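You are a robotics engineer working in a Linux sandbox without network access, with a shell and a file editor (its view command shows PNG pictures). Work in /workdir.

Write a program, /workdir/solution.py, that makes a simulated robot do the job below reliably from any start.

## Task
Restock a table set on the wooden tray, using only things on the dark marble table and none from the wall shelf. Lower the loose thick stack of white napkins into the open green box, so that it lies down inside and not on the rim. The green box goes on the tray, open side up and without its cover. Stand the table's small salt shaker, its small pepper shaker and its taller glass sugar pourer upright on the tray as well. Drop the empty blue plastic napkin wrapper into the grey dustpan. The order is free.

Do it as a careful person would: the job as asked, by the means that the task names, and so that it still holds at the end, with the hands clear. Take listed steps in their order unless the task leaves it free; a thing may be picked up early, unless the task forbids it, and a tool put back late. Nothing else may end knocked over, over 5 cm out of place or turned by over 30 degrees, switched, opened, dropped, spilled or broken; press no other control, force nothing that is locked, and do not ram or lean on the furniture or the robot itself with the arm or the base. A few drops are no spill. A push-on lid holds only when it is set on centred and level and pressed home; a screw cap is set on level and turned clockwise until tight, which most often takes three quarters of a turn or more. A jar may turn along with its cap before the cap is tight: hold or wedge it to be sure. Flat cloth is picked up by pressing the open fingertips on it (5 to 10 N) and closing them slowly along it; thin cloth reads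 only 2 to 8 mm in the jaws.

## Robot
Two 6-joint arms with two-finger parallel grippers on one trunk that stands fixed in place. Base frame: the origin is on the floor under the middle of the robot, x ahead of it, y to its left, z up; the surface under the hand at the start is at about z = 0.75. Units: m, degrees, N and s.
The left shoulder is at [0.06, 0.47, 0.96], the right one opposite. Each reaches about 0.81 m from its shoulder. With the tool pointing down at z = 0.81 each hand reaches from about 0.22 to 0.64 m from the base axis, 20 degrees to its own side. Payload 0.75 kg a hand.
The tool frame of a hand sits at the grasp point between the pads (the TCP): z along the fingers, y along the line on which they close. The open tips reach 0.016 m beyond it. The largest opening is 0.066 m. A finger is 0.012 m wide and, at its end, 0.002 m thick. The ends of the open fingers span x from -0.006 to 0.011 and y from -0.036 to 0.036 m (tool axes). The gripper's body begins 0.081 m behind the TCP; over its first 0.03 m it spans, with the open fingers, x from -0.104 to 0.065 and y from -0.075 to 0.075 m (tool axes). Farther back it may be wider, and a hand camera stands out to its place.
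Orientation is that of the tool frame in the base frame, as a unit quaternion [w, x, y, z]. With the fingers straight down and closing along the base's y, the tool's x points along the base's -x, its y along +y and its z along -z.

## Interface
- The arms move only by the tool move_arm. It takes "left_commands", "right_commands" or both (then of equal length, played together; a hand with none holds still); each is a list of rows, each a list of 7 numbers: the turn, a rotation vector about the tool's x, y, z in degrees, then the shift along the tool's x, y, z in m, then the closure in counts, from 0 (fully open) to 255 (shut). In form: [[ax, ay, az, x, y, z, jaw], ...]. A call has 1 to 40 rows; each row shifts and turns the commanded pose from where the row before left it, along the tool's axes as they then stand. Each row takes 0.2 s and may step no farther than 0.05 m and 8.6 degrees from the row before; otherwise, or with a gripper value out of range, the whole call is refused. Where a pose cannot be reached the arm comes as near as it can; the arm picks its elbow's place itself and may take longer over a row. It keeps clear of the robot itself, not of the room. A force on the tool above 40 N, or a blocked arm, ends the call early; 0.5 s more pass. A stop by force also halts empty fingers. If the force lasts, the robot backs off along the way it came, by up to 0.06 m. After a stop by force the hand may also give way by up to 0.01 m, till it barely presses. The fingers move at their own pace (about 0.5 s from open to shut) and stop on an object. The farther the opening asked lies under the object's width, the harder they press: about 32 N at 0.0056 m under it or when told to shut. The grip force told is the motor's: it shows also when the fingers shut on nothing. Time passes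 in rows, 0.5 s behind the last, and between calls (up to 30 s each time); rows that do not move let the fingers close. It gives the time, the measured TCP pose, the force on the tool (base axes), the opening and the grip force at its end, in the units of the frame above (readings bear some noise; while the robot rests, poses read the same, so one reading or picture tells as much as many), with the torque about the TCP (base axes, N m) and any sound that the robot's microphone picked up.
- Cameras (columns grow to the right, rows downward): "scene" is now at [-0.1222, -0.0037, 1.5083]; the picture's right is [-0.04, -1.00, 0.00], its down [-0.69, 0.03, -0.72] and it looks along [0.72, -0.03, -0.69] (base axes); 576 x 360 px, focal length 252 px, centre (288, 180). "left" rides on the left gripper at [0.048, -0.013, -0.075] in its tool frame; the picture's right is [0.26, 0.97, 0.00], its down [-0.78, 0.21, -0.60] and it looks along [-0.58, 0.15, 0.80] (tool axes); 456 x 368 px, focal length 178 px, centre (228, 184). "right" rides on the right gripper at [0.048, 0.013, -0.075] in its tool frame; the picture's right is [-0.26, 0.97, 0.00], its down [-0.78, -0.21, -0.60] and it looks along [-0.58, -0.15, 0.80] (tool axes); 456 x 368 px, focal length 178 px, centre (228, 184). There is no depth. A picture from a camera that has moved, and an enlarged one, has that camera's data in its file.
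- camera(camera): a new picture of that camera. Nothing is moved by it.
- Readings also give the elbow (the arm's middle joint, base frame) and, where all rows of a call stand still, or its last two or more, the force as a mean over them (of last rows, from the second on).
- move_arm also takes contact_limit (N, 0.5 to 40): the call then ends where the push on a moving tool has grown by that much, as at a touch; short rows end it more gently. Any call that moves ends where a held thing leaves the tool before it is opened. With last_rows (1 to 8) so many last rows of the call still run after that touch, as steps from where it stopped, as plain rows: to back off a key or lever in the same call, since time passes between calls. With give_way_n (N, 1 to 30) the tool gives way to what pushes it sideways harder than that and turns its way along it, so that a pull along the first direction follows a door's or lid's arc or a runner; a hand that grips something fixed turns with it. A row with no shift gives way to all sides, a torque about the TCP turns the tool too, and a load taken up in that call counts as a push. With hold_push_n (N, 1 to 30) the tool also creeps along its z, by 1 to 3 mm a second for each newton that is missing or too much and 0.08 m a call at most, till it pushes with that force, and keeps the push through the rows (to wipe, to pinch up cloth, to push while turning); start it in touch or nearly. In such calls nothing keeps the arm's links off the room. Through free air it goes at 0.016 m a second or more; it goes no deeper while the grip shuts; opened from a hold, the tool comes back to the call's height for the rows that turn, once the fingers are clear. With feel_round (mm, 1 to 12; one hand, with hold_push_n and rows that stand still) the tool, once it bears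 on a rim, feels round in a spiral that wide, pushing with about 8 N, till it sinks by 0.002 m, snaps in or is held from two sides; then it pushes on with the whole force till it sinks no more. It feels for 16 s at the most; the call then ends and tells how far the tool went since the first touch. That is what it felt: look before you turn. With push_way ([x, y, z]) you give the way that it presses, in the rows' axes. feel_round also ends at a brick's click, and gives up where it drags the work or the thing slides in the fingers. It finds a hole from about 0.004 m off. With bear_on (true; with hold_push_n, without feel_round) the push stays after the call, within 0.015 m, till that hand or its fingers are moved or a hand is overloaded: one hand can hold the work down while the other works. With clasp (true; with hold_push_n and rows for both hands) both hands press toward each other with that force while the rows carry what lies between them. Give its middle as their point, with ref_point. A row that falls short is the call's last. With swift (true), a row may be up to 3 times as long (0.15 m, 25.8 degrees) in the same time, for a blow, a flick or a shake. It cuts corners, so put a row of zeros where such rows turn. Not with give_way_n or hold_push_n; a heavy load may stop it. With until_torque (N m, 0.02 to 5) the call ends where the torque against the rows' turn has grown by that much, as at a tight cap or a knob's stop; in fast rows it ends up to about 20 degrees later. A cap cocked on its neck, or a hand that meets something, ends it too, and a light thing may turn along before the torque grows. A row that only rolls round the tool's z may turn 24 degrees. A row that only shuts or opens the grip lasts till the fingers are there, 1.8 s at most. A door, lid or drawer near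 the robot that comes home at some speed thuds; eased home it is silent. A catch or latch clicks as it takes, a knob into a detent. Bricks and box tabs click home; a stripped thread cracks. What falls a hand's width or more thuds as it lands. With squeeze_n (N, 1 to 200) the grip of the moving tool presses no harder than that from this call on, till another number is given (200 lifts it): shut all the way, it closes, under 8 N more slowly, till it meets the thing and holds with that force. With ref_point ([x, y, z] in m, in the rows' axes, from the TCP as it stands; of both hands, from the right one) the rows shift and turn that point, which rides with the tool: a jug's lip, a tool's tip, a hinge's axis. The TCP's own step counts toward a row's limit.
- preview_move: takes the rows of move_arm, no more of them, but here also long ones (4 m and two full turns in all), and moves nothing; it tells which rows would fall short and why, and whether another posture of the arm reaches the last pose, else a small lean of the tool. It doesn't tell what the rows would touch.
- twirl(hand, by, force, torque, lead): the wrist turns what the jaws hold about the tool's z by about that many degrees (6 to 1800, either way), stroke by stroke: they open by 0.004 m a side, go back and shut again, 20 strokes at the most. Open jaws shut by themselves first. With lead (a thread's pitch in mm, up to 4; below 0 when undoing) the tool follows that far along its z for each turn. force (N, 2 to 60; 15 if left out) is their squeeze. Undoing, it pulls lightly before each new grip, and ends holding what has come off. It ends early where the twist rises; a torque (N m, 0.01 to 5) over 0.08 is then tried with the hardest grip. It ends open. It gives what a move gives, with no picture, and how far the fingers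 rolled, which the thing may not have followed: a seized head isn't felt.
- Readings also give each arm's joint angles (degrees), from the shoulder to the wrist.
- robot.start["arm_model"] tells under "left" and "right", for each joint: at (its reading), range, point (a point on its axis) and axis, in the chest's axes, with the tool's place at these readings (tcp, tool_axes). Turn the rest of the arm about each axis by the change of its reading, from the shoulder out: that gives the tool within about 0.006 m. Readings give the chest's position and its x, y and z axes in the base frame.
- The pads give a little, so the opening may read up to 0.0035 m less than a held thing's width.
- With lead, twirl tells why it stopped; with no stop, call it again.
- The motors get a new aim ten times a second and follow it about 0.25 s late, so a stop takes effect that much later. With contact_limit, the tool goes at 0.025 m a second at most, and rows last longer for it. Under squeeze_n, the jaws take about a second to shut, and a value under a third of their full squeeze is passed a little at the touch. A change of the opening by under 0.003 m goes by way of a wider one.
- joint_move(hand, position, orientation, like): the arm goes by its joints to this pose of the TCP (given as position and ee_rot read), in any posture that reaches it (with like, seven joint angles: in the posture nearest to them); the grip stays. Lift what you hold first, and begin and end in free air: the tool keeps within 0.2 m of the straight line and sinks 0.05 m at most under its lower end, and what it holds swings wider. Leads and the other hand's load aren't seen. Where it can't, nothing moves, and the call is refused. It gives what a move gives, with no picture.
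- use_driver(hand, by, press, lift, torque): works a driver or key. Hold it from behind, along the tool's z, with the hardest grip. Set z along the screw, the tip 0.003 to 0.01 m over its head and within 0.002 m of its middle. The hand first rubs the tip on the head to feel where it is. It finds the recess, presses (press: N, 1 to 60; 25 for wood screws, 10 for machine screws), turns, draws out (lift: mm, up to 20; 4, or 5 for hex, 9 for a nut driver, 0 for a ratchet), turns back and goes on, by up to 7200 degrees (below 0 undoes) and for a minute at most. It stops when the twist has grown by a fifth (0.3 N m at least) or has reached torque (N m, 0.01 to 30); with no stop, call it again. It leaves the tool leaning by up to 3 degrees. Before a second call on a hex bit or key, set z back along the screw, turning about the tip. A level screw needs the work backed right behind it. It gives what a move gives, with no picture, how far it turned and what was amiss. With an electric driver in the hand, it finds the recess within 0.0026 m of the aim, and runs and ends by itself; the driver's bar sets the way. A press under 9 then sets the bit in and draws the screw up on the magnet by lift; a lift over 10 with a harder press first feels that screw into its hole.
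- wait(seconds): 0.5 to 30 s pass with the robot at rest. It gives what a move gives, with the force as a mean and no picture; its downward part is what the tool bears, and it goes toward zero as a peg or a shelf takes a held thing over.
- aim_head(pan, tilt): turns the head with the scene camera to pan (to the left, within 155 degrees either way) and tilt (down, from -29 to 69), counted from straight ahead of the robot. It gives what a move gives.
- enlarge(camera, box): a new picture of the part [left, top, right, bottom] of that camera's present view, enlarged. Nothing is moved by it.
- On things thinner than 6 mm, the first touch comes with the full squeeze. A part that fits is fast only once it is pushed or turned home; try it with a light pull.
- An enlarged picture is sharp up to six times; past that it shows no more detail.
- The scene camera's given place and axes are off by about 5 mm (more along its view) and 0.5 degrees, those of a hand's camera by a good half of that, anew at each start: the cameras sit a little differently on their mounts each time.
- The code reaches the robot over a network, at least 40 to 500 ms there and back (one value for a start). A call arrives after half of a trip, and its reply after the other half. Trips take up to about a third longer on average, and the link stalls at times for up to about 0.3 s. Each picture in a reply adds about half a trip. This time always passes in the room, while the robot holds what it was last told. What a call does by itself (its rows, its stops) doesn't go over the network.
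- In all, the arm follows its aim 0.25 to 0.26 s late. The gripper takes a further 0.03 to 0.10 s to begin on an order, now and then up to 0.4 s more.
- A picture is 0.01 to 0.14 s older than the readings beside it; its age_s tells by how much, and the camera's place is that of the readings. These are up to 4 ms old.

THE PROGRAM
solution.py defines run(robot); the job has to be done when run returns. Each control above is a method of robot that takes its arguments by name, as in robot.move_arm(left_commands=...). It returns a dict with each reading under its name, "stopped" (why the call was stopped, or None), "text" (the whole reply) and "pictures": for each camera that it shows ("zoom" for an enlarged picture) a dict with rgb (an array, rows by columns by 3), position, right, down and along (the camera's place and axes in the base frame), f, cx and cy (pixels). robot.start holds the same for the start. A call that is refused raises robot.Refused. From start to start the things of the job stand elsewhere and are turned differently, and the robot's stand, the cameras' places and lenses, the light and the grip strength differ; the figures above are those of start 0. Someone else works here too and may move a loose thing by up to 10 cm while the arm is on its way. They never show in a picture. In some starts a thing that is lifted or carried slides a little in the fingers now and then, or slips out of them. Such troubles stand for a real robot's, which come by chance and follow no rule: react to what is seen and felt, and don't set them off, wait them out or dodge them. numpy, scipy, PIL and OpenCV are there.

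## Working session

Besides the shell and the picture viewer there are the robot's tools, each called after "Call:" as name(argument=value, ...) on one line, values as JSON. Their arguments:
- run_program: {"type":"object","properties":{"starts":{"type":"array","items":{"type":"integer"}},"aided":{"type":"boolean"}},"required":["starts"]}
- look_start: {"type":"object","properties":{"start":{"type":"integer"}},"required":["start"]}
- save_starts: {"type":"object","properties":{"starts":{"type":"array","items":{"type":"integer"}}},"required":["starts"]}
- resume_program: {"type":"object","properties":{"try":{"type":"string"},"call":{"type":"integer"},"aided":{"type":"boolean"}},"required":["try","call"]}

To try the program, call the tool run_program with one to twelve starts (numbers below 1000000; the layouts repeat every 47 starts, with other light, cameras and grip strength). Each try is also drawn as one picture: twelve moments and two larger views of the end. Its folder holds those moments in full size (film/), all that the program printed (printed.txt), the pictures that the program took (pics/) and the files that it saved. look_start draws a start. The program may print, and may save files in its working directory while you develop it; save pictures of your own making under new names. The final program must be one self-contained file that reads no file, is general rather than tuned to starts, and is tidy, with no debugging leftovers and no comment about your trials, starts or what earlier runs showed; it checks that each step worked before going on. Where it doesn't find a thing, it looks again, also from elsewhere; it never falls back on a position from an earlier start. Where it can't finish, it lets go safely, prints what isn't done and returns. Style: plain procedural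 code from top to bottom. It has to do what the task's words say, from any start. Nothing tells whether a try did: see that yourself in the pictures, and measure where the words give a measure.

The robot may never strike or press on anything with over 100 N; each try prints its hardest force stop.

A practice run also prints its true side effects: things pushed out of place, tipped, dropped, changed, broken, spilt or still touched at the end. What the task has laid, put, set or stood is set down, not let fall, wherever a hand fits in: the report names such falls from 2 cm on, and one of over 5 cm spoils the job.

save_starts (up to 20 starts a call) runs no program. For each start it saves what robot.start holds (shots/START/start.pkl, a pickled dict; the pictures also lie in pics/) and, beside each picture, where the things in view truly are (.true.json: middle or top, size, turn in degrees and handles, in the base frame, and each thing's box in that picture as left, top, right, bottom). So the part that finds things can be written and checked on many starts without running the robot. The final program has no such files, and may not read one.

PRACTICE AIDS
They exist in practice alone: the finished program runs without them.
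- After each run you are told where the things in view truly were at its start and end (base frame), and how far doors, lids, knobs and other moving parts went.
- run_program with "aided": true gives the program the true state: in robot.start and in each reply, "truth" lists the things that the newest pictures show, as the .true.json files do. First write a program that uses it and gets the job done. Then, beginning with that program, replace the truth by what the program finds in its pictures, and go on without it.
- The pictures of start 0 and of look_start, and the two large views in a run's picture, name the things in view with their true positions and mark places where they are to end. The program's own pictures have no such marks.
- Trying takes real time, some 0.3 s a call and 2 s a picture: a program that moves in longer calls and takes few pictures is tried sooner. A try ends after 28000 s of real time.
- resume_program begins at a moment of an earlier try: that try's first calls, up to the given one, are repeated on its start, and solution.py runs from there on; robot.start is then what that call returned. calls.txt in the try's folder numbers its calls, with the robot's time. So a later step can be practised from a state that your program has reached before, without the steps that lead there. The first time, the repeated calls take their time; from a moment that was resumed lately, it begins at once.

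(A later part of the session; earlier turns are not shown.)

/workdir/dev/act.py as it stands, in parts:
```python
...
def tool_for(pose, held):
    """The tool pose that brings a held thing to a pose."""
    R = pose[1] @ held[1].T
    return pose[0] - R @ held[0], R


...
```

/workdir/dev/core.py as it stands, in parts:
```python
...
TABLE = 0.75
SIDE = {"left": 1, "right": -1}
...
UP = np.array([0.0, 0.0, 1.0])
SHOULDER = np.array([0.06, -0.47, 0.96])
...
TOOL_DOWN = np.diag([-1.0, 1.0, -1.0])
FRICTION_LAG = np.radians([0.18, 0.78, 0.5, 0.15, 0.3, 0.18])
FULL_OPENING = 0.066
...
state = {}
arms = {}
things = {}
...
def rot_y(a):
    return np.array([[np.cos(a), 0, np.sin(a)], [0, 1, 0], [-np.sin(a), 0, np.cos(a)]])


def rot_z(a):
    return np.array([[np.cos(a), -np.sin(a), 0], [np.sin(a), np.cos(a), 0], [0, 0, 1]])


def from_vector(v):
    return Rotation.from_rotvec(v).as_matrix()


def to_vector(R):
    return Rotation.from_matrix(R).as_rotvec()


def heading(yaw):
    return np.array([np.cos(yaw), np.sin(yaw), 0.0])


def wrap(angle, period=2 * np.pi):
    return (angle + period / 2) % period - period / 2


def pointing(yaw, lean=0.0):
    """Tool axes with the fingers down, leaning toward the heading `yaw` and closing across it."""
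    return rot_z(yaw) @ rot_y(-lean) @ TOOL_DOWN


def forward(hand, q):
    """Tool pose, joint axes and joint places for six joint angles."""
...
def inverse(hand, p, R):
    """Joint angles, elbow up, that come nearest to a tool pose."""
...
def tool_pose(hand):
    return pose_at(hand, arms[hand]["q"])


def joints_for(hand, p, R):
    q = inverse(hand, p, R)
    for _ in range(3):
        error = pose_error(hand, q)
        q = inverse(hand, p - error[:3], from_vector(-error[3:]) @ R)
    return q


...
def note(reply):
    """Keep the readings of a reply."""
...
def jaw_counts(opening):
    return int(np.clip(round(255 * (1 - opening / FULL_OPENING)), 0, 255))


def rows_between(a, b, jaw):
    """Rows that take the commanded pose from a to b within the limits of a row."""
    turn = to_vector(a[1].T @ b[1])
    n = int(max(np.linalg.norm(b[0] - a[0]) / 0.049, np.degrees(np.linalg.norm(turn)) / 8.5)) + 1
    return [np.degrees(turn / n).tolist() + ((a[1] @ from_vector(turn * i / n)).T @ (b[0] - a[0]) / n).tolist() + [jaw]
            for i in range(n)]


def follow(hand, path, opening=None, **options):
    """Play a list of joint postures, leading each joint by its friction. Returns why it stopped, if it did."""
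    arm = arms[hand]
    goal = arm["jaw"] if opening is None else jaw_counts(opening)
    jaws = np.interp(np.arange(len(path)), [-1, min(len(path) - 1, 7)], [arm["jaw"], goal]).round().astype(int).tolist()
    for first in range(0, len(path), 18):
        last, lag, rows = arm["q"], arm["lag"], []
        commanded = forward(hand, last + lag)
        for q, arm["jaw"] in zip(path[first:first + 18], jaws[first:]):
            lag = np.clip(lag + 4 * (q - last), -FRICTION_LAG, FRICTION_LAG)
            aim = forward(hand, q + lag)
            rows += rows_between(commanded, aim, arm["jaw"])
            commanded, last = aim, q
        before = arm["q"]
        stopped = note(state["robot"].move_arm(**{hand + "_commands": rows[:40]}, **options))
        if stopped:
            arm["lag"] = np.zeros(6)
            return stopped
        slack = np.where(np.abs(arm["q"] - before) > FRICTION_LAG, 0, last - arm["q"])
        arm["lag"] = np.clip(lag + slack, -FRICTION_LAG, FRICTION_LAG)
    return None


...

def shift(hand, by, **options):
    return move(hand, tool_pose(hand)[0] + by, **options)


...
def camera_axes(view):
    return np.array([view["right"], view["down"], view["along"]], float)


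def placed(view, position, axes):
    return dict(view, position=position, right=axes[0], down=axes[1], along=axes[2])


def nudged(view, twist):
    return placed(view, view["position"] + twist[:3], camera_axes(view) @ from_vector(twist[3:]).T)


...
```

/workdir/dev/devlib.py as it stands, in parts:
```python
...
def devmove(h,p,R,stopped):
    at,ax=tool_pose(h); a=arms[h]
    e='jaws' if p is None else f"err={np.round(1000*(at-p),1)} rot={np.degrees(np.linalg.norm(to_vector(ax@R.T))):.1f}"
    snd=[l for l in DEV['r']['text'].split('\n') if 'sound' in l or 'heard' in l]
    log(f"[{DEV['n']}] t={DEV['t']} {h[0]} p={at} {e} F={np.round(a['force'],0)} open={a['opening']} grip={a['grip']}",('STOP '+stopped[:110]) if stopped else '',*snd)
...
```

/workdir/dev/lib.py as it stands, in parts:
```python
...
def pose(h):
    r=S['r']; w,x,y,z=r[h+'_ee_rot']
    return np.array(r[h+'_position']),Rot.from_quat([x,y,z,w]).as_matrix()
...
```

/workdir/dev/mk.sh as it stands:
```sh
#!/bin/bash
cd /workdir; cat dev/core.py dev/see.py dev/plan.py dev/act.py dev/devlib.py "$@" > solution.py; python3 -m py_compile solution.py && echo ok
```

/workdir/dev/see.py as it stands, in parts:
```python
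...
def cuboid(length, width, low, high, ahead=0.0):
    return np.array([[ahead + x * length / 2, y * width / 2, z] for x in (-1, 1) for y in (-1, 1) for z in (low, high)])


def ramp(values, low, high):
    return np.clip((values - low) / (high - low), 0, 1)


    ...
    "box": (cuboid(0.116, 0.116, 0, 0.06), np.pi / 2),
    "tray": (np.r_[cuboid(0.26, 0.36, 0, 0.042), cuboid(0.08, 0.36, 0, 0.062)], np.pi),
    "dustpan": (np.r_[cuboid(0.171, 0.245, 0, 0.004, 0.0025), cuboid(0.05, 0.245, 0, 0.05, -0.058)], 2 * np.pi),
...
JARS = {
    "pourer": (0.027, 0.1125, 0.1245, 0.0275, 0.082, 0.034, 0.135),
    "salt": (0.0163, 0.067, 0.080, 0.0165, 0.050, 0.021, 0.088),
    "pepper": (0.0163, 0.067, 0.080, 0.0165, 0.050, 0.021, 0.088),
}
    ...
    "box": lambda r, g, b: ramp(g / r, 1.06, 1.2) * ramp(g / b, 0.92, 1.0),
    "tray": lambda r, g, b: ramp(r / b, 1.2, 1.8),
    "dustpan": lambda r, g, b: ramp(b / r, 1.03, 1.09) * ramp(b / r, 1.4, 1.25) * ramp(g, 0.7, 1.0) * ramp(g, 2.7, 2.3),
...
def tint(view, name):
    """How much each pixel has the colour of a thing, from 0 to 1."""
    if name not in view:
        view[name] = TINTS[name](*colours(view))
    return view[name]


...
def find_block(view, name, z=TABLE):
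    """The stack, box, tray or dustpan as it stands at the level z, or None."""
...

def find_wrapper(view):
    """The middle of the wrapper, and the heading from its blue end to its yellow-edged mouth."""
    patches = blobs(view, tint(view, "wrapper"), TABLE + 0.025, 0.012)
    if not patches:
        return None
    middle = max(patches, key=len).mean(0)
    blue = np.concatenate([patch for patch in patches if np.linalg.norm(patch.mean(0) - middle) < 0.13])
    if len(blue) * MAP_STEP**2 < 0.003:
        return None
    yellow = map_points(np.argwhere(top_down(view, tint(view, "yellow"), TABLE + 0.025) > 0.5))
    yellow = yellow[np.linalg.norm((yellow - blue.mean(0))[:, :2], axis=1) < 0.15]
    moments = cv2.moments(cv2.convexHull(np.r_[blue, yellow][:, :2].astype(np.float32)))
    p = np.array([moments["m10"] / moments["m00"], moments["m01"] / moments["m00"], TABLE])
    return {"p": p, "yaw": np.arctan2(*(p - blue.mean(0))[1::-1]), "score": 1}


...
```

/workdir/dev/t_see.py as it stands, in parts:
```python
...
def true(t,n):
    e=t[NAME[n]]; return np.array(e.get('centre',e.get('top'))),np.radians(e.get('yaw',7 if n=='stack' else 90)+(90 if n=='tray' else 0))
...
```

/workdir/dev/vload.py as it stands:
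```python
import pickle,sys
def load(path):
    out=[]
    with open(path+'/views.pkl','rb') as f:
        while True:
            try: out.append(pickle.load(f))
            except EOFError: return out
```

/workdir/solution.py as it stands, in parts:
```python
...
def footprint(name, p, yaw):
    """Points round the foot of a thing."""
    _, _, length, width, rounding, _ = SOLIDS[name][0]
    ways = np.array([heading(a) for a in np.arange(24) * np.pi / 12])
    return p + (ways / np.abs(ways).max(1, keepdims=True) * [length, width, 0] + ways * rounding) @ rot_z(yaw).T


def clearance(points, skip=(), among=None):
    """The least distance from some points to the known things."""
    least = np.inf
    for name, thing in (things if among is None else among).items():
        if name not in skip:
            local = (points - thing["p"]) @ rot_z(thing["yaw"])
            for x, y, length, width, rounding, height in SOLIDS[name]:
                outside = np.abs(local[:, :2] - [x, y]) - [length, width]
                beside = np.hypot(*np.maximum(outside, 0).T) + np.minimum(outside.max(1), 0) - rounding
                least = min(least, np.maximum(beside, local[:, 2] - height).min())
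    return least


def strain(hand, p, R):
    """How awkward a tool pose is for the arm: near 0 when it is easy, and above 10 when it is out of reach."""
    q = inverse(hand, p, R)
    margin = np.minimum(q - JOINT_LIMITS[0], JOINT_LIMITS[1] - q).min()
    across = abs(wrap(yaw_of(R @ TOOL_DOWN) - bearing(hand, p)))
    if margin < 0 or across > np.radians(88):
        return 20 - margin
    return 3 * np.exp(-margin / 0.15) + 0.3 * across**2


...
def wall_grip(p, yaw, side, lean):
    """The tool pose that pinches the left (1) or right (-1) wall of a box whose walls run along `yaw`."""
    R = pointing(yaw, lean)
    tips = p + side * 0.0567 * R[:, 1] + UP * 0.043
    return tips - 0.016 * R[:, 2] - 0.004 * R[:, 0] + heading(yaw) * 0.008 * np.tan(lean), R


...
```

View /workdir/dev/g.png

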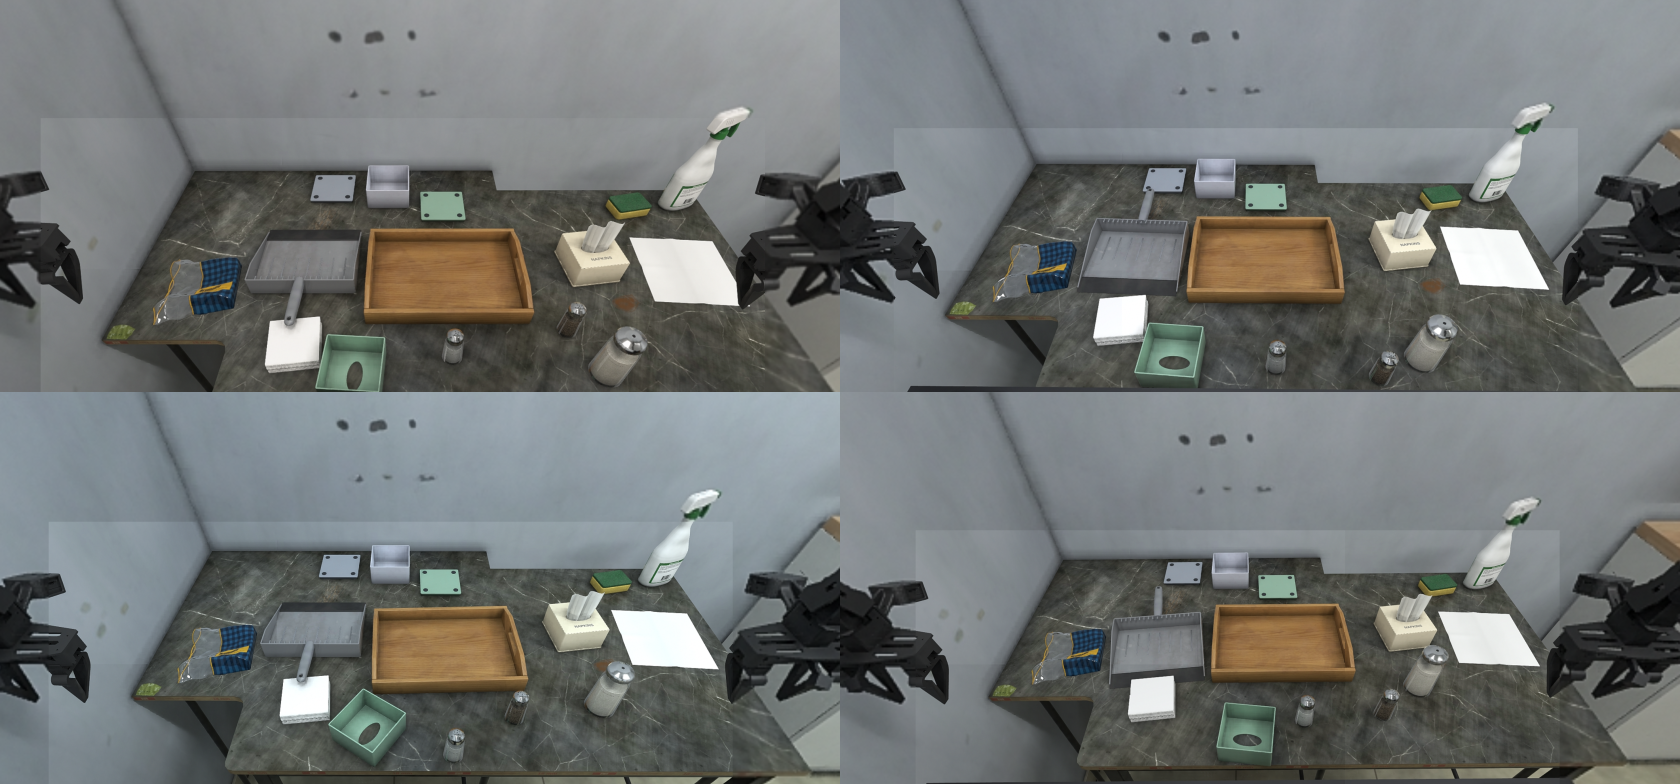

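```bash
cd /workdir; python3 - <<'E'
s=open('dev/see.py').read()
s=s.replace('''    "tray": (np.r_[cuboid(0.26''','''    "cream box": (cuboid(0.119, 0.119, 0, 0.065), np.pi / 2),
    "tray": (np.r_[cuboid(0.26''')
s=s.replace('''    "tray": lambda r, g, b: ramp(r / b, 1.2, 1.8),''','''    "cream box": lambda r, g, b: ramp(b, 1.1, 1.6) * ramp(r / b, 0.97, 1.04),
    "tray": lambda r, g, b: ramp(r / b, 1.2, 1.8),''')
s=s.replace('TABLE + 0.025, 0.012)','level, 0.012)').replace('tint(view, "yellow"), TABLE + 0.025)','tint(view, "yellow"), level)')
s=s.replace('''def find_wrapper(view):
    """The middle of the wrapper, and the heading from its blue end to its yellow-edged mouth."""
''','''def find_wrapper(view, z=TABLE):
    """The middle of the wrapper, and the heading from its blue end to its yellow-edged mouth."""
    level = z + 0.014
''').replace('moments["m01"] / moments["m00"], TABLE])','moments["m01"] / moments["m00"], z])')
open('dev/see.py','w').write(s)
E
cat > dev/t_misc.py <<'E'
import sys,glob; sys.path.insert(0,'/workdir/dev')
from vload import *
for f in ('core','see','plan'): exec(open(f'/workdir/dev/{f}.py').read())
np.set_printoptions(precision=3,suppress=True,linewidth=200)
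for d in [f[:-10] for f in sorted(glob.glob('/workdir/runs/*/views.pkl'))]:
    r=load(d)[0]; v=r['views'][0]; state['table colour']=r['colour']; t=r['truth']
    off=(r['things']['stack']['p']-t['napkin stack']['centre'])*[1,1,0]
    f=find_block(v,'cream box'); w=find_wrapper(v)
    print(d[-11:],f and (f['p'][:2],round(np.degrees(f['yaw'])),round(f['score'],2)),((w['p']-t['napkin wrapper']['centre']-off)[:2]*1000).round(),round(np.degrees(w['yaw'])))
E
python3 dev/t_misc.py
```

```text
013_start15 (array([ 0.646, -0.443]), 8, np.float64(0.72)) [-13.   4.] 106
/013_start7 (array([ 0.601, -0.438]), 8, np.float64(0.62)) [-8.  5.] 105
014_start10 (array([ 0.649, -0.45 ]), 8, np.float64(0.6)) [-10.   3.] 106
014_start11 (array([ 0.658, -0.441]), 8, np.float64(0.61)) [-9.  6.] 104
014_start12 (array([ 0.552, -0.44 ]), 8, np.float64(0.77)) [-10.   5.] 105
014_start13 (array([ 0.649, -0.443]), 8, np.float64(0.77)) [-9.  5.] 105
014_start15 (array([ 0.646, -0.443]), 8, np.float64(0.7)) [-13.   4.] 106
/014_start7 (array([ 0.601, -0.438]), 8, np.float64(0.62)) [-8.  5.] 104
015_start11 (array([ 0.658, -0.441]), 8, np.float64(0.59)) [-9.  5.] 105
015_start13 (array([ 0.65 , -0.443]), 8, np.float64(0.76)) [-9.  5.] 104
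015_start21 (array([ 0.6  , -0.397]), 7, np.float64(0.8)) [-11.  -4.] 112
/015_start5 (array([ 0.598, -0.38 ]), 8, np.float64(0.61)) [-9. 10.] 104
/016_start5 (array([ 0.598, -0.38 ]), 8, np.float64(0.6)) [-10.   8.] 106
017_start11 (array([ 0.658, -0.441]), 8, np.float64(0.59)) [-9.  5.] 105
/017_start5 (array([ 0.598, -0.38 ]), 8, np.float64(0.61)) [-9.  9.] 105
```

```bash
cd /workdir; python3 - <<'E'
s=open('dev/core.py').read()
old=s[s.index("def follow("):s.index("def shift(")]
new='''def follow(hand, poses, opening=None, **options):
    """Go through a list of true tool poses, leading each joint by its friction. Returns why it stopped, if it did."""
    arm = arms[hand]
    path = [joints_for(hand, p, R) for p, R in poses]
    goal = arm["jaw"] if opening is None else jaw_counts(opening)
    jaws = np.interp(np.arange(len(path)), [-1, min(len(path) - 1, 7)], [arm["jaw"], goal]).round().astype(int).tolist()
    for first in range(0, len(path), 18):
        last, lag, rows = arm["q"], arm["lag"], []
        commanded = forward(hand, last + lag)
        for q, jaw in zip(path[first:first + 18], jaws[first:]):
            lag = np.clip(lag + 4 * (q - last), -FRICTION_LAG, FRICTION_LAG)
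            aim = forward(hand, q + lag)
            rows += rows_between(commanded, aim, jaw)
            commanded, last, arm["jaw"] = aim, q, jaw
        before = arm["q"]
        stopped = note(state["robot"].move_arm(**{hand + "_commands": rows[:40]}, **options))
        if stopped:
            arm["lag"] = np.zeros(6)
            devmove(hand, *poses[-1], stopped)  # DEV
            return stopped
        slack = np.where(np.abs(arm["q"] - before) > FRICTION_LAG, 0, last - arm["q"])
        arm["lag"] = np.clip(lag + slack, -FRICTION_LAG, FRICTION_LAG)
    devmove(hand, *poses[-1], None)  # DEV
    return None


def bearing(hand, p):
    """The heading from a shoulder to a point."""
    return np.arctan2(p[1] + SIDE[hand] * SHOULDER[1], p[0] - SHOULDER[0])


def twist(hand, p, R):
    """How far the hand is rolled from facing away from its shoulder."""
    M = rot_z(-bearing(hand, p)) @ R @ TOOL_DOWN
    return np.arctan2(M[1, 0] - M[0, 1], M[0, 0] + M[1, 1])


def line(hand, start, end, step, bow=0.0):
    """Tool poses from one to another, straight or bowed to the left; the wrist rolls the way that it can."""
    first, last = (rot_z(-bearing(hand, p)) @ R for p, R in (start, end))
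    turn = to_vector(last @ first.T)
    if abs(twist(hand, *start) - twist(hand, *end)) > np.pi:
        turn *= 1 - 2 * np.pi / np.linalg.norm(turn)
    angle = max(np.linalg.norm(turn), np.linalg.norm(to_vector(end[1] @ start[1].T)))
    way = end[0] - start[0]
    n = int(max(np.linalg.norm(way) * np.hypot(1, 3 * bow) / step, angle / min(4 * step, 0.11))) + 1
    shares = np.arange(1, n + 1) / n
    places = start[0] + np.outer(shares, way) + np.outer(np.sin(np.pi * shares), bow * np.cross(UP, way))
    return [(p, rot_z(bearing(hand, p)) @ from_vector(turn * s) @ first) for s, p in zip(shares, places)]


def move(hand, p, R=None, step=0.03, within=None, opening=None, **options):
    """Go straight to a true tool pose, and correct until the tool is `within` that distance of it."""
    p = np.asarray(p, float)
    R = tool_pose(hand)[1] if R is None else R
    for _ in range(5):
        stopped = follow(hand, line(hand, tool_pose(hand), (p, R), step), opening, **options)
        at, axes = tool_pose(hand)
        if stopped or within is None:
            break
        if np.linalg.norm(at - p) < within and np.linalg.norm(to_vector(axes @ R.T)) < 10 * within:
            break
    return stopped


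'''
s=s.replace(old,new)
s=s.replace('''def nudged(view, twist):
    return placed(view, view["position"] + twist[:3], camera_axes(view) @ from_vector(twist[3:]).T)''','''def nudged(view, by):
    return placed(view, view["position"] + by[:3], camera_axes(view) @ from_vector(by[3:]).T)''')
open('dev/core.py','w').write(s)
E
cat > dev/plan.py <<'E'


# ------------------------------------------------------------------ planning
TRAY_FLOOR = TABLE + 0.009
# What each thing takes up: middle (x, y), half length, half width, rounding and height, in its own axes.
SOLIDS = {
    "deck": [(0, 0, 0.18, 0.7, 0, 0.085)],
    "stack": [(0, 0, 0.052, 0.052, 0, 0.034)],
    "standing stack": [(0, 0, 0.017, 0.052, 0, 0.103)],
    "box": [(0, 0, 0.058, 0.058, 0, 0.06)],
    "cream box": [(0, 0, 0.06, 0.06, 0, 0.07), (0, 0, 0.02, 0.02, 0.025, 0.14)],
    "tray": [(0.122, 0, 0.008, 0.18, 0, 0.042), (-0.122, 0, 0.008, 0.18, 0, 0.042),
             (0, 0.172, 0.13, 0.008, 0, 0.062), (0, -0.172, 0.13, 0.008, 0, 0.062)],
    "dustpan": [(0, 0, 0.085, 0.123, 0, 0.05), (-0.145, 0, 0.066, 0.014, 0, 0.064)],
    "wrapper": [(0, 0, 0.08, 0.09, 0, 0.042)],
    "pourer": [(0, 0, 0, 0, 0.034, 0.135)],
    "salt": [(0, 0, 0, 0, 0.021, 0.088)],
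    "pepper": [(0, 0, 0, 0, 0.021, 0.088)],
}
# Sections of a finger along the tool's z: its two edges in x, and its thickness.
FINGER_SHAPE = ((0.016, -0.002, 0.010, 0.002), (-0.005, -0.009, 0.013, 0.011), (-0.025, -0.015, 0.016, 0.02),
                (-0.05, -0.02, 0.028, 0.028), (-0.07, -0.02, 0.028, 0.03))
GRIPPER_BODY = np.r_[np.mgrid[-0.104:0.065:8j, -0.075:0.075:7j, -0.081:-0.111:2j].reshape(3, -1).T,
                     np.mgrid[-0.04:0.04:2j, -0.04:0.04:2j, -0.14:-0.22:3j].reshape(3, -1).T]
JOINT_LIMITS = np.radians([[-170, -100, 34, -160, 15, -160], [170, 67, 160, 160, 121, 160]])
NOTHING = np.zeros((0, 3))


def finger_points(opening, side):
    return np.array([[x, side * (opening / 2 + y), z] for z, front, back, thick in FINGER_SHAPE
                     for x in (front, back) for y in (0, thick)])


def hand_points(opening):
    """Points all over the fingers, the gripper's body and the wrist, in the tool frame."""
    return np.r_[finger_points(opening, 1), finger_points(opening, -1), GRIPPER_BODY]


def footprint(name, p, yaw):
    """Points round the foot of a thing."""
    _, _, length, width, rounding, _ = SOLIDS[name][0]
    angles = np.arange(24) * np.pi / 12
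    ways = np.c_[np.cos(angles), np.sin(angles), np.zeros(24)]
    return p + (ways / np.abs(ways).max(1, keepdims=True) * [length, width, 0] + ways * rounding) @ rot_z(yaw).T


def clearance(points, skip=()):
    """The least distance from some points to the known things."""
    least = np.inf
    for name, thing in things.items():
        if name not in skip:
            local = (points - thing["p"]) @ rot_z(thing["yaw"])
            for x, y, length, width, rounding, height in SOLIDS[name]:
                outside = np.abs(local[:, :2] - [x, y]) - [length, width]
                beside = np.hypot(*np.maximum(outside, 0).T) + np.minimum(outside.max(1), 0) - rounding
                least = min(least, np.maximum(beside, local[:, 2] - height).min())
    return least


def strain(hand, p, R):
    """How awkward a tool pose is for the arm: near 0 when it is easy, and above 10 when it is out of reach."""
    q = inverse(hand, p, R)
    margin = np.minimum(q - JOINT_LIMITS[0], JOINT_LIMITS[1] - q).min()
    roll = abs(twist(hand, p, R))
    if margin < 0 or roll > np.radians(150):
        return 20 - margin
    return 3 * np.exp(-margin / 0.15) + 0.3 * roll**2


def cost(hand, p, R, opening, skip=(), lift=0.06):
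    """How awkward and how cramped a tool pose is, with some lift from it; above 10 it won't do."""
    awkward = max(strain(hand, p, R), strain(hand, p + UP * lift, R))
    if awkward > 10:
        return awkward + 10
    return awkward + 10 * np.exp(-(clearance(p + hand_points(opening) @ R.T, skip) - 0.003) / 0.008)


def route(hand, p, R, step, lowest, load, skip):
    """Tool poses up, across and down to a pose, at the least height that keeps the hand and its load clear."""
    start = at, axes = tool_pose(hand)
    points = np.r_[hand_points(arms[hand]["opening"]), load]
    floor = max(at[2], p[2], lowest)
    for height in np.arange(floor, floor + 0.2, 0.015):
        above = (np.r_[at[:2], height], axes), (np.r_[p[:2], height], R)
        for bow in (0, 0.15, -0.15, 0.3, -0.3):
            across = line(hand, *above, step, bow)
            if (bow == 0 or strain(hand, *across[len(across) // 2]) < 10) \
                    and clearance(np.concatenate([a + points @ b.T for a, b in across]), skip) > 0.018:
                return line(hand, start, above[0], step) + [above[0]] + across + [above[1]] \
                    + line(hand, above[1], (p, R), step)
    return line(hand, start, above[0], step) + line(hand, *above, step) + line(hand, above[1], (p, R), step)


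def quarter_turns(yaw):
    return yaw + np.arange(4) * np.pi / 2


def nearest_quarter(yaw, to):
    return to + wrap(yaw - to, np.pi / 2)


def tool_for(pose, held):
    """The tool pose that brings a held thing to a pose."""
    R = pose[1] @ held[1].T
    return pose[0] - R @ held[0], R


def in_tool(hand, pose):
    """A pose as seen from a hand's tool frame."""
    at, axes = tool_pose(hand)
    return axes.T @ (pose[0] - at), axes.T @ pose[1]


def on_tray(x, y):
    """A point of the tray's floor, given in the tray's axes."""
    tray = things["tray"]
    return np.r_[tray["p"][:2], TRAY_FLOOR] + rot_z(tray["yaw"]) @ [x, y, 0]


def tray_spots(margin, hand, count):
    """The spots on the tray, so far from its walls, that lie nearest to a shoulder, in the tray's axes."""
    spots = np.mgrid[margin - 0.114:0.114 - margin:7j, margin - 0.164:0.164 - margin:13j].reshape(2, -1).T
    return np.array(sorted(spots, key=lambda spot: reach_to(hand, on_tray(*spot)))[:count])


def reach_to(hand, p):
    return np.hypot(p[0] - SHOULDER[0], p[1] + SIDE[hand] * SHOULDER[1])


def wall_grip(p, yaw, side, lean):
    """The tool pose that pinches the left (1) or right (-1) wall of a box whose walls run along `yaw`."""
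    R = pointing(yaw, lean)
    tips = p + side * 0.0567 * R[:, 1] + UP * 0.042
    return tips - 0.016 * R[:, 2] - 0.004 * R[:, 0] + heading(yaw) * 0.008 * np.tan(lean), R


def plan_box(skip=()):
    """How the left hand takes the box (side, lean, heading), and where on the tray and how turned it sets it down."""
    box, skip = things["box"], ("box", *skip)
    places = []
    for spot in tray_spots(0.072, "left", 16):
        for turn in np.arange(24) * np.pi / 12:
            p, yaw = on_tray(*spot), things["tray"]["yaw"] + turn
            if abs(wrap(yaw - bearing("left", p))) < 1.2:
                room = clearance(footprint("box", p, yaw), skip)
                places += [(10 * np.exp(-(room - 0.003) / 0.007), spot, turn, p, yaw)] * int(room > 0.003)
    options = []
    for lean in np.radians([20, 30, 40, 50, 58]):
        for side in (1, -1):
            pick, pick_yaw = min((cost("left", *wall_grip(box["p"], yaw, side, lean), 0.03, skip), yaw)
                                 for yaw in quarter_turns(box["yaw"]))
            options += [(pick + cramped + cost("left", *wall_grip(p, yaw, side, lean), 0.02, skip) + lean,
                         side, lean, pick_yaw, spot, turn) for cramped, spot, turn, p, yaw in places]
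    return min(options, key=lambda option: option[0], default=None)


def share_out_tray():
    """Keep room for the box, and give the pourer and the shakers spots well apart within the right arm's reach."""
    plan = plan_box(skip=("stack", "wrapper", *JARS))
    spots = tray_spots(0.05, "right", 45)
    reach = np.array([reach_to("right", on_tray(*spot)) for spot in spots])
    single = np.exp((reach - 0.66) / 0.04) + np.exp(-(np.linalg.norm(spots - plan[4], axis=1) - 0.125) / 0.012)
    pair = np.exp(-(np.linalg.norm(spots[:, None] - spots, axis=2) - 0.078) / 0.012) + (single[:, None] + single) / 2
    total = pair[:, :, None] + pair[:, None] + pair
    chosen = sorted(np.unravel_index(total.argmin(), total.shape), reverse=True)
    state["spots"] = list(spots[chosen])


JAR_GRIP = {"pourer": 0.121, "salt": 0.07, "pepper": 0.07}


def jar_grip(name, foot, yaw, lean):
    R = pointing(yaw, lean)
    return foot + UP * JAR_GRIP[name] - 0.003 * R[:, 0], R


def plan_jar(hand, name, target):
    """The cost, the hand's lean, and its headings for picking a jar up and for setting it down."""
    def best_heading(foot, lean, opening):
        return min((cost(hand, *jar_grip(name, foot, yaw, lean), opening, (name,)), yaw)
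                   for yaw in bearing(hand, foot) + np.radians(np.arange(-90, 91, 15)))

    options = []
    for lean in np.radians([0, 10, 20, 30, 40, 50]):
        pick, pick_yaw = best_heading(things[name]["p"], lean, FULL_OPENING)
        place, place_yaw = best_heading(target, lean, 2 * JARS[name][0] + 0.02)
        options.append((pick + place + 2 * lean, lean, pick_yaw, place_yaw))
    return min(options)


PINCH_LEAN, PINCH_TOUCH, PINCH_OPEN, STACK_TILT = np.radians(55), 0.036, 0.06, np.radians(30)


def edge_grip(p, yaw, roll, opening):
    """The tool pose with one fingertip low on the stack's side and the other over its top; `yaw` heads for its middle."""
    R = pointing(yaw, PINCH_LEAN) @ rot_z(roll)
    across = heading(yaw) * np.cos(PINCH_LEAN) + UP * np.sin(PINCH_LEAN)
    return p - heading(yaw) * 0.0485 + UP * 0.003 + across * (opening / 2 + 0.002) - R @ [0.004, 0, 0.016], R


def stack_in_box(yaw, gap, height):
    """The stack's pose, dipping toward `yaw`, with its low end so far from the box's wall and so high over the table."""
    R = rot_z(yaw) @ rot_y(STACK_TILT)
    ahead = 0.0555 - gap - 0.0515 * np.cos(STACK_TILT) - 0.034 * np.sin(STACK_TILT)
    return things["box"]["p"] + heading(yaw) * ahead + UP * (height + 0.0515 * np.sin(STACK_TILT)), R


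def plan_stack():
    """The cost, the hand's roll, and its headings for pinching the stack and for lowering it into the box."""
    stack, options = things["stack"], []
    for roll in (np.pi / 2, -np.pi / 2):
        pick, pick_yaw = min((cost("left", *edge_grip(stack["p"] - heading(yaw) * 0.015, yaw, roll, PINCH_OPEN),
                                   PINCH_OPEN, ("stack",)), yaw) for yaw in quarter_turns(stack["yaw"]))
        p, R = edge_grip(np.zeros(3), 0, roll, PINCH_TOUCH)
        held = (-R.T @ p, R.T)
        place, place_yaw = min((cost("left", *tool_for(stack_in_box(yaw, 0, 0.003), held), 0.04, ("stack", "box"), 0.075), yaw)
                               for yaw in quarter_turns(things["box"]["yaw"]))
        options.append((pick + place, roll, pick_yaw, place_yaw))
    return min(options)
E
cat > dev/t_plan.py <<'E'
import sys,glob,json,time
for f in ('core','see','plan'): exec(open(f'/workdir/dev/{f}.py').read())
np.set_printoptions(precision=3,suppress=True,linewidth=200)
D=lambda a:int(round(np.degrees(wrap(a))))
def layout(s):
    d={}
    for f in glob.glob(f'/workdir/shots/{s}/pics/*.true.json'):
        for t in json.load(open(f))['things']: d[t['name']+('T' if 'top' in t else '')]=t
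    things.clear(); P=lambda t:np.r_[t.get('centre',t.get('top'))[:2],TABLE]
    things['deck']={'p':UP*TABLE,'yaw':0}
    for n,k,y in(('stack','napkin stack',7),('box','spare napkin box',0),('tray','trayT',90),('dustpan','dustpanT',0),('wrapper','napkin wrapper',105),('pourer','sugar pourer',0),('salt','salt shaker',0),('pepper','pepper shaker',0)):
        things[n]={'p':P(d[k]),'yaw':np.radians(d[k].get('yaw',0)+y)}
    things['cream box']={'p':things['stack']['p']+[.23,-.67,0],'yaw':.14}
if __name__=='__main__':
  for s in range(30):
    layout(s); t=time.time(); share_out_tray(); out=f'{s:2d} '
    del things['wrapper']
    for n,spot in zip(JARS,state['spots']):
        c,l,a,b=plan_jar('right',n,on_tray(*spot)); out+=f'{n[:2]} {(spot*1000).round().astype(int)} c{c:.1f} l{D(l)} | '; things[n]={'p':on_tray(*spot),'yaw':0}
    c,r,a,b=plan_stack(); out+=f'stk c{c:.1f} r{D(r)} {D(a)} {D(b)} | '; del things['stack']
    c,side,l,a,spot,turn=plan_box(); out+=f'box c{c:.1f} s{side} l{D(l)} {D(a)} {(spot*1000).round().astype(int)} {D(turn+things["tray"]["yaw"])}'
    print(out,f'{time.time()-t:.1f}s')
E
python3 dev/t_plan.py
```

```text
 0 po [-21  38] c2.0 l30 | sa [-43 114] c4.8 l30 | pe [ 64 114] c2.2 l10 | stk c2.1 r90 7 -45 | box c14.6 s-1 l50 -135 [ 28 -77] -75 0.4s
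 1 po [  64 -114] c2.1 l40 | sa [-64 -57] c1.6 l20 | pe [ -21 -114] c3.5 l20 | stk c0.5 r-90 -83 -159 | box c7.9 s-1 l50 -159 [-14  61] -54 0.5s
 2 po [-43 114] c1.6 l20 | sa [64 38] c1.5 l10 | pe [ 64 114] c2.1 l10 | stk c2.4 r-90 -83 -105 | box c3.5 s-1 l40 -105 [ 14 -77] -87 0.6s
 3 po [ 64 -95] c3.2 l20 | sa [-64 -38] c1.1 l10 | pe [ -21 -114] c2.0 l10 | stk c2.9 r-90 -83 -174 | box c3.0 s-1 l20 6 [ 0 77] -90 0.7s
 4 po [-43 114] c1.8 l30 | sa [ 0 38] c3.3 l30 | pe [ 64 114] c2.0 l10 | stk c2.1 r-90 -83 -153 | box c15.0 s-1 l50 -153 [ 42 -92] -86 0.4s
 5 po [-64 114] c1.8 l30 | sa [ 0 57] c2.1 l20 | pe [ 64 114] c2.3 l0 | stk c1.4 r-90 -83 -76 | box c3.8 s-1 l40 14 [ 14 -61] -76 0.6s
 6 po [-64 114] c1.2 l20 | sa [ 0 57] c1.8 l20 | pe [ 64 114] c3.1 l0 | stk c3.0 r-90 -83 -180 | box c5.7 s-1 l40 -180 [ 28 -77] -94 0.5s
 7 po [  64 -114] c1.6 l30 | sa [  0 -76] c2.6 l20 | pe [ -64 -114] c1.8 l10 | stk c2.8 r-90 -83 -92 | box c3.8 s1 l40 -92 [-28  46] 0 0.6s
 8 po [  64 -114] c2.4 l40 | sa [  0 -57] c2.9 l30 | pe [ -64 -114] c1.9 l10 | stk c2.4 r-90 -83 -165 | box c5.4 s-1 l40 15 [-28  77] -90 0.5s
 9 po [  64 -114] c2.1 l40 | sa [  0 -57] c3.7 l30 | pe [ -64 -114] c2.0 l10 | stk c2.2 r-90 -83 -148 | box c5.7 s-1 l40 -148 [-28  77] -90 0.5s
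10 po [-64 114] c1.9 l30 | sa [ 0 57] c2.5 l20 | pe [ 64 114] c1.9 l0 | stk c2.1 r-90 -83 -119 | box c20.4 s1 l58 -119 [ 28 -77] -21 0.4s
11 po [-21 114] c2.2 l40 | sa [64 38] c1.8 l20 | pe [ 64 114] c2.9 l20 | stk c2.1 r90 7 -36 | box c6.9 s-1 l40 -126 [ 28 -92] -80 0.5s
12 po [ 64 -95] c2.1 l20 | sa [-64 -38] c1.1 l10 | pe [ -21 -114] c2.1 l10 | stk c2.8 r-90 -83 176 | box c2.9 s-1 l20 -4 [ 0 77] -90 0.7s
13 po [  64 -114] c1.9 l30 | sa [  0 -57] c2.4 l30 | pe [ -64 -114] c1.9 l10 | stk c2.1 r-90 -83 -125 | box c3.7 s-1 l40 -125 [-14  77] -88 0.5s
14 po [  43 -114] c1.8 l20 | sa [  0 -38] c2.6 l30 | pe [ -64 -114] c2.6 l10 | stk c2.5 r-90 -83 -162 | box c16.5 s-1 l58 -162 [-42  92] -91 0.4s
15 po [  64 -114] c2.1 l40 | sa [  0 -57] c2.7 l30 | pe [ -64 -114] c2.0 l10 | stk c1.4 r-90 -83 -97 | box c7.5 s1 l40 -97 [-42  61] 0 0.5s
16 po [-64 -38] c3.6 l20 | sa [ 64 114] c4.6 l20 | pe [-64 114] c2.6 l0 | stk c3.7 r-90 -83 -88 | box c6.3 s1 l20 2 [42 92] -85 0.5s
17 po [  64 -114] c1.4 l20 | sa [-64 -38] c1.3 l10 | pe [ -43 -114] c2.3 l10 | stk c0.9 r-90 -83 -144 | box c2.0 s-1 l20 -144 [ 0 77] -90 0.8s
18 po [  64 -114] c2.6 l40 | sa [  0 -57] c3.6 l30 | pe [ -64 -114] c2.0 l10 | stk c1.8 r90 7 -10 | box c31.3 s1 l20 -10 [-14  61] -8 0.4s
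19 po [-64 114] c2.8 l40 | sa [ 0 57] c3.2 l40 | pe [ 64 114] c2.0 l10 | stk c1.6 r90 7 -27 | box c9.3 s1 l50 -27 [ 42 -61] -2 0.4s
20 po [  64 -114] c2.4 l40 | sa [  0 -57] c2.7 l30 | pe [ -64 -114] c2.1 l10 | stk c1.5 r90 7 -20 | box c5.1 s-1 l40 -110 [-28  77] -90 0.5s
21 po [  64 -114] c2.4 l30 | sa [  0 -76] c2.9 l20 | pe [ -64 -114] c2.6 l10 | stk c0.5 r-90 -83 176 | box c2.4 s1 l30 -94 [-28  46] 0 0.7s
22 po [  64 -114] c1.8 l30 | sa [  0 -76] c2.9 l20 | pe [ -64 -114] c1.9 l10 | stk c2.5 r-90 -83 167 | box c3.5 s1 l40 -103 [-28  46] 0 0.6s
23 po [-64 114] c1.8 l30 | sa [ 0 57] c2.3 l20 | pe [ 64 114] c2.3 l0 | stk c2.5 r-90 -83 172 | box c5.2 s1 l40 -98 [ 28 -61] 0 0.5s
24 po [  64 -114] c1.3 l20 | sa [  0 -76] c1.8 l20 | pe [ -64 -114] c2.0 l10 | stk c2.7 r-90 -83 -94 | box c3.5 s1 l30 -4 [-28  46] -4 0.6s
25 po [-64  95] c1.3 l20 | sa [64 57] c1.6 l10 | pe [ 21 114] c3.8 l0 | stk c3.3 r-90 -83 -166 | box c3.9 s-1 l40 -166 [  0 -61] -80 0.6s
26 po [  64 -114] c1.3 l20 | sa [  0 -76] c2.1 l20 | pe [ -64 -114] c2.0 l10 | stk c2.4 r-90 -83 -109 | box c2.7 s1 l30 -109 [-28  46] -5 0.7s
27 po [-21 114] c2.1 l40 | sa [64 38] c1.9 l20 | pe [ 64 114] c3.0 l20 | stk c2.5 r-90 -83 -91 | box c8.1 s-1 l50 -1 [ 28 -92] -86 0.4s
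28 po [  64 -114] c1.6 l30 | sa [  0 -76] c2.1 l20 | pe [ -64 -114] c1.9 l10 | stk c1.1 r-90 -83 177 | box c3.8 s1 l40 -93 [-28  46] 0 0.6s
29 po [ 64 -95] c1.9 l20 | sa [-64 -38] c1.3 l0 | pe [ -21 -114] c2.7 l10 | stk c2.8 r-90 -83 -167 | box c2.7 s-1 l30 -167 [ 0 77] -90 0.7s
```

```bash
cd /workdir; python3 - <<'E'
s=open('dev/plan.py').read()
old=s[s.index("def clearance("):s.index("def strain(")]
new='''def distances(points, skip=()):
    """How far each of some points lies from the known things."""
    least = np.full(len(points), np.inf)
    for name, thing in things.items():
        if name not in skip:
            local = (points - thing["p"]) @ rot_z(thing["yaw"])
            for x, y, length, width, rounding, height in SOLIDS[name]:
                outside = np.abs(local[:, :2] - [x, y]) - [length, width]
                beside = np.hypot(*np.maximum(outside, 0).T) + np.minimum(outside.max(1), 0) - rounding
                least = np.minimum(least, np.maximum(beside, local[:, 2] - height))
    return least


def clearance(points, skip=()):
    return distances(points, skip).min()


def floor_under(points):
    """Some points, let down on to the tray or the table."""
    inside = False
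    if "tray" in things:
        local = (points - things["tray"]["p"]) @ rot_z(things["tray"]["yaw"])
        inside = np.all(np.abs(local[..., :2]) < [0.114, 0.164], -1)
    return points * [1, 1, 0] + np.multiply.outer(np.where(inside, TRAY_FLOOR, TABLE), UP)


'''
s=s.replace(old,new)
old=s[s.index("def plan_box("):s.index("def share_out_tray(")]
new='''def plan_box(skip=()):
    """The cost, the hand, its grip (side, lean, heading), and the box's spot and turn on the tray."""
    box, skip = things["box"], ("box", "stack", *skip)
    places = []
    for spot in tray_spots(0.072, "left", 24):
        for turn in np.arange(24) * np.pi / 12:
            p, yaw = on_tray(*spot), things["tray"]["yaw"] + turn
            room = clearance(footprint("box", p, yaw), skip)
            if room > 0.003:
                places.append((10 * np.exp(-(room - 0.003) / 0.007) + 10 * reach_to("left", p), spot, turn, p, yaw))
    options = []
    for hand in SIDE:
        for lean in np.radians([20, 30, 40, 50]):
            for side in (1, -1):
                pick, pick_yaw = min((cost(hand, *wall_grip(box["p"], yaw, side, lean), 0.03, skip), yaw)
                                     for yaw in quarter_turns(box["yaw"]))
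                options += [(pick + cramped + cost(hand, *wall_grip(p, yaw, side, lean), 0.02, skip) + lean,
                             hand, side, lean, pick_yaw, spot, turn)
                            for cramped, spot, turn, p, yaw in places if abs(wrap(yaw - bearing(hand, p))) < 1.2]
    return min(options, key=lambda option: option[0], default=None)


'''
s=s.replace(old,new).replace('plan_box(skip=("stack", "wrapper", *JARS))','plan_box(skip=("wrapper", *JARS))').replace('spots - plan[4]','spots - plan[5]')
old=s[s.index("    def best_heading(foot"):s.index("    options = []\n    for lean in np.radians([0, 10")]
new='''    def pose_cost(foot, yaw, lean, opening):
        p, R = jar_grip(name, foot, yaw, lean)
        return max(cost(hand, p, R, opening, (name,)), cost(hand, p - 0.07 * R[:, 2], R, opening, (name,), 0))

    def best_heading(foot, lean, opening):
        return min((pose_cost(foot, yaw, lean, opening), yaw)
                   for yaw in bearing(hand, foot) + np.radians(np.arange(-90, 91, 15)))

'''
s=s.replace(old,new)
old=s[s.index("def plan_stack("):]
new='''def plan_stack():
    """The cost, the hand's roll, and its headings for pinching the stack and for lowering it into the box."""
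    def best_heading(yaw, pose, opening, skip):
        """Of four headings; a hand that comes from the side leaves the head camera a free view."""
        return min((cost("left", *pose(a), opening, skip, 0.075) + wrap(a + np.pi / 2) ** 2, a) for a in quarter_turns(yaw))

    stack, options = things["stack"], []
    for roll in (np.pi / 2, -np.pi / 2):
        p, R = edge_grip(np.zeros(3), 0, roll, PINCH_TOUCH)
        held = (-R.T @ p, R.T)
        pick, pick_yaw = best_heading(stack["yaw"], lambda a: edge_grip(stack["p"] - heading(a) * 0.015, a, roll, PINCH_OPEN),
                                      PINCH_OPEN, ("stack",))
        place, place_yaw = best_heading(things["box"]["yaw"], lambda a: tool_for(stack_in_box(a, 0, 0.003), held),
                                        0.04, ("stack", "box"))
        options.append((pick + place, roll, pick_yaw, place_yaw))
    return min(options)
'''
s=s.replace(old,new)
open('dev/plan.py','w').write(s)
t=open('dev/t_plan.py').read()
t=t.replace("c,side,l,a,spot,turn=plan_box(); out+=f'box c{c:.1f}","c,h,side,l,a,spot,turn=plan_box(); out+=f'box {h[0]} c{c-10*reach_to(\"left\",on_tray(*spot)):.1f}").replace("{(spot*1000).round().astype(int)} c{c:.1f} l","c{c:.1f} l")
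open('dev/t_plan.py','w').write(t)
E
python3 dev/t_plan.py
```

```text
 0 po c2.1 l40 | sa c3.1 l20 | pe c1.7 l10 | stk c3.1 r-90 -83 -135 | box r c2.8 s1 l30 135 [  0 -61] 60 1.2s
 1 po c2.1 l40 | sa c2.9 l20 | pe c2.0 l10 | stk c1.9 r-90 -83 -159 | box r c4.0 s1 l50 111 [-14  61] 66 1.1s
 2 po c1.8 l30 | sa c2.0 l10 | pe c1.8 l10 | stk c2.5 r-90 -83 -105 | box r c2.8 s1 l20 75 [ 14 -61] 78 1.5s
 3 po c3.0 l10 | sa c1.8 l10 | pe c1.9 l0 | stk c4.1 r-90 -83 -84 | box r c2.1 s-1 l30 96 [-28  77] 0 1.6s
 4 po c1.8 l30 | sa c3.8 l20 | pe c2.1 l10 | stk c3.4 r-90 -83 -153 | box r c2.0 s-1 l30 27 [ 28 -77] 4 1.2s
 5 po c1.8 l30 | sa c2.2 l20 | pe c2.3 l10 | stk c1.5 r-90 -83 -76 | box r c1.8 s-1 l30 14 [ 28 -77] -1 1.4s
 6 po c1.2 l20 | sa c1.8 l20 | pe c3.1 l0 | stk c3.8 r-90 -83 -90 | box r c1.9 s-1 l20 90 [ 28 -77] -4 1.4s
 7 po c1.6 l30 | sa c2.5 l20 | pe c1.7 l0 | stk c2.9 r-90 -83 -92 | box r c2.1 s-1 l30 88 [-28  77] 0 1.4s
 8 po c2.4 l40 | sa c2.8 l20 | pe c2.0 l10 | stk c3.3 r-90 -83 -75 | box r c2.5 s-1 l40 15 [-28  77] 0 1.2s
 9 po c2.2 l40 | sa c3.2 l20 | pe c2.1 l10 | stk c3.2 r-90 -83 -148 | box r c2.4 s1 l40 122 [ 0 46] 60 1.2s
10 po c1.9 l30 | sa c2.0 l20 | pe c2.2 l10 | stk c2.3 r-90 -83 -119 | box r c2.1 s-1 l30 61 [ 28 -77] -6 1.3s
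11 po c2.2 l40 | sa c1.8 l20 | pe c4.2 l30 | stk c2.6 r-90 -83 -126 | box r c3.6 s1 l40 144 [ 14 -61] 40 1.2s
12 po c1.9 l10 | sa c1.8 l10 | pe c2.0 l0 | stk c3.7 r-90 -83 -94 | box r c2.0 s-1 l30 86 [-28  77] 0 1.7s
13 po c1.9 l30 | sa c2.2 l20 | pe c1.9 l10 | stk c2.5 r-90 -83 -125 | box r c2.2 s-1 l30 55 [-28  77] 2 1.4s
14 po c1.8 l20 | sa c2.9 l20 | pe c2.6 l10 | stk c4.1 r-90 -83 -72 | box r c1.8 s-1 l30 108 [-28  77] -1 1.3s
15 po c2.1 l40 | sa c2.7 l30 | pe c2.1 l10 | stk c1.4 r-90 -83 -97 | box r c2.7 s-1 l30 83 [-28  61] 0 1.3s
16 po c3.6 l20 | sa c5.4 l20 | pe c2.6 l0 | stk c3.7 r-90 -83 -88 | box l c4.6 s-1 l20 -178 [42 46] -85 1.4s
17 po c1.4 l20 | sa c1.3 l10 | pe c2.4 l10 | stk c1.8 r-90 -83 -144 | box l c2.0 s-1 l20 -144 [ 0 77] -90 1.7s
18 po c2.7 l40 | sa c3.5 l20 | pe c2.0 l10 | stk c2.5 r-90 -83 -100 | box r c3.0 s-1 l50 80 [-28  46] -8 1.2s
19 po c2.8 l40 | sa c3.5 l20 | pe c2.1 l10 | stk c5.7 r90 7 -27 | box r c3.8 s-1 l30 -27 [ 28 -46] -2 1.2s
20 po c2.4 l40 | sa c2.8 l30 | pe c2.2 l10 | stk c2.4 r-90 -83 -110 | box r c3.0 s-1 l30 -20 [-28  61] 0 1.3s
21 po c2.4 l30 | sa c2.9 l20 | pe c2.6 l10 | stk c1.1 r-90 -83 -94 | box l c2.4 s1 l30 -94 [-28  46] 0 1.6s
22 po c1.8 l30 | sa c2.9 l20 | pe c1.9 l10 | stk c2.7 r-90 -83 -103 | box r c2.0 s-1 l30 77 [-28  77] 0 1.6s
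23 po c1.8 l30 | sa c2.4 l20 | pe c2.4 l10 | stk c2.7 r-90 -83 -98 | box r c1.9 s-1 l30 82 [ 28 -77] 0 1.5s
24 po c1.3 l20 | sa c1.8 l20 | pe c2.0 l10 | stk c2.7 r-90 -83 -94 | box r c2.7 s-1 l20 -4 [-28  77] -4 1.7s
25 po c1.1 l10 | sa c2.3 l10 | pe c3.3 l0 | stk c5.0 r-90 -83 -166 | box r c1.9 s-1 l30 104 [ 28 -77] -5 1.7s
26 po c1.4 l20 | sa c1.9 l10 | pe c1.4 l10 | stk c2.5 r-90 -83 -109 | box r c2.2 s-1 l20 71 [-28  61] -5 1.8s
27 po c2.5 l40 | sa c10.2 l40 | pe c2.4 l10 | stk c2.5 r-90 -83 -91 | box r c3.1 s-1 l40 89 [ 28 -61] 4 1.1s
28 po c1.6 l30 | sa c2.1 l20 | pe c1.9 l10 | stk c1.7 r-90 -83 -93 | box r c2.0 s-1 l20 87 [-28  77] 0 1.5s
29 po c1.8 l10 | sa c2.1 l10 | pe c2.4 l0 | stk c4.6 r-90 -83 -167 | box r c2.0 s-1 l30 103 [-28  77] 0 1.7s
```

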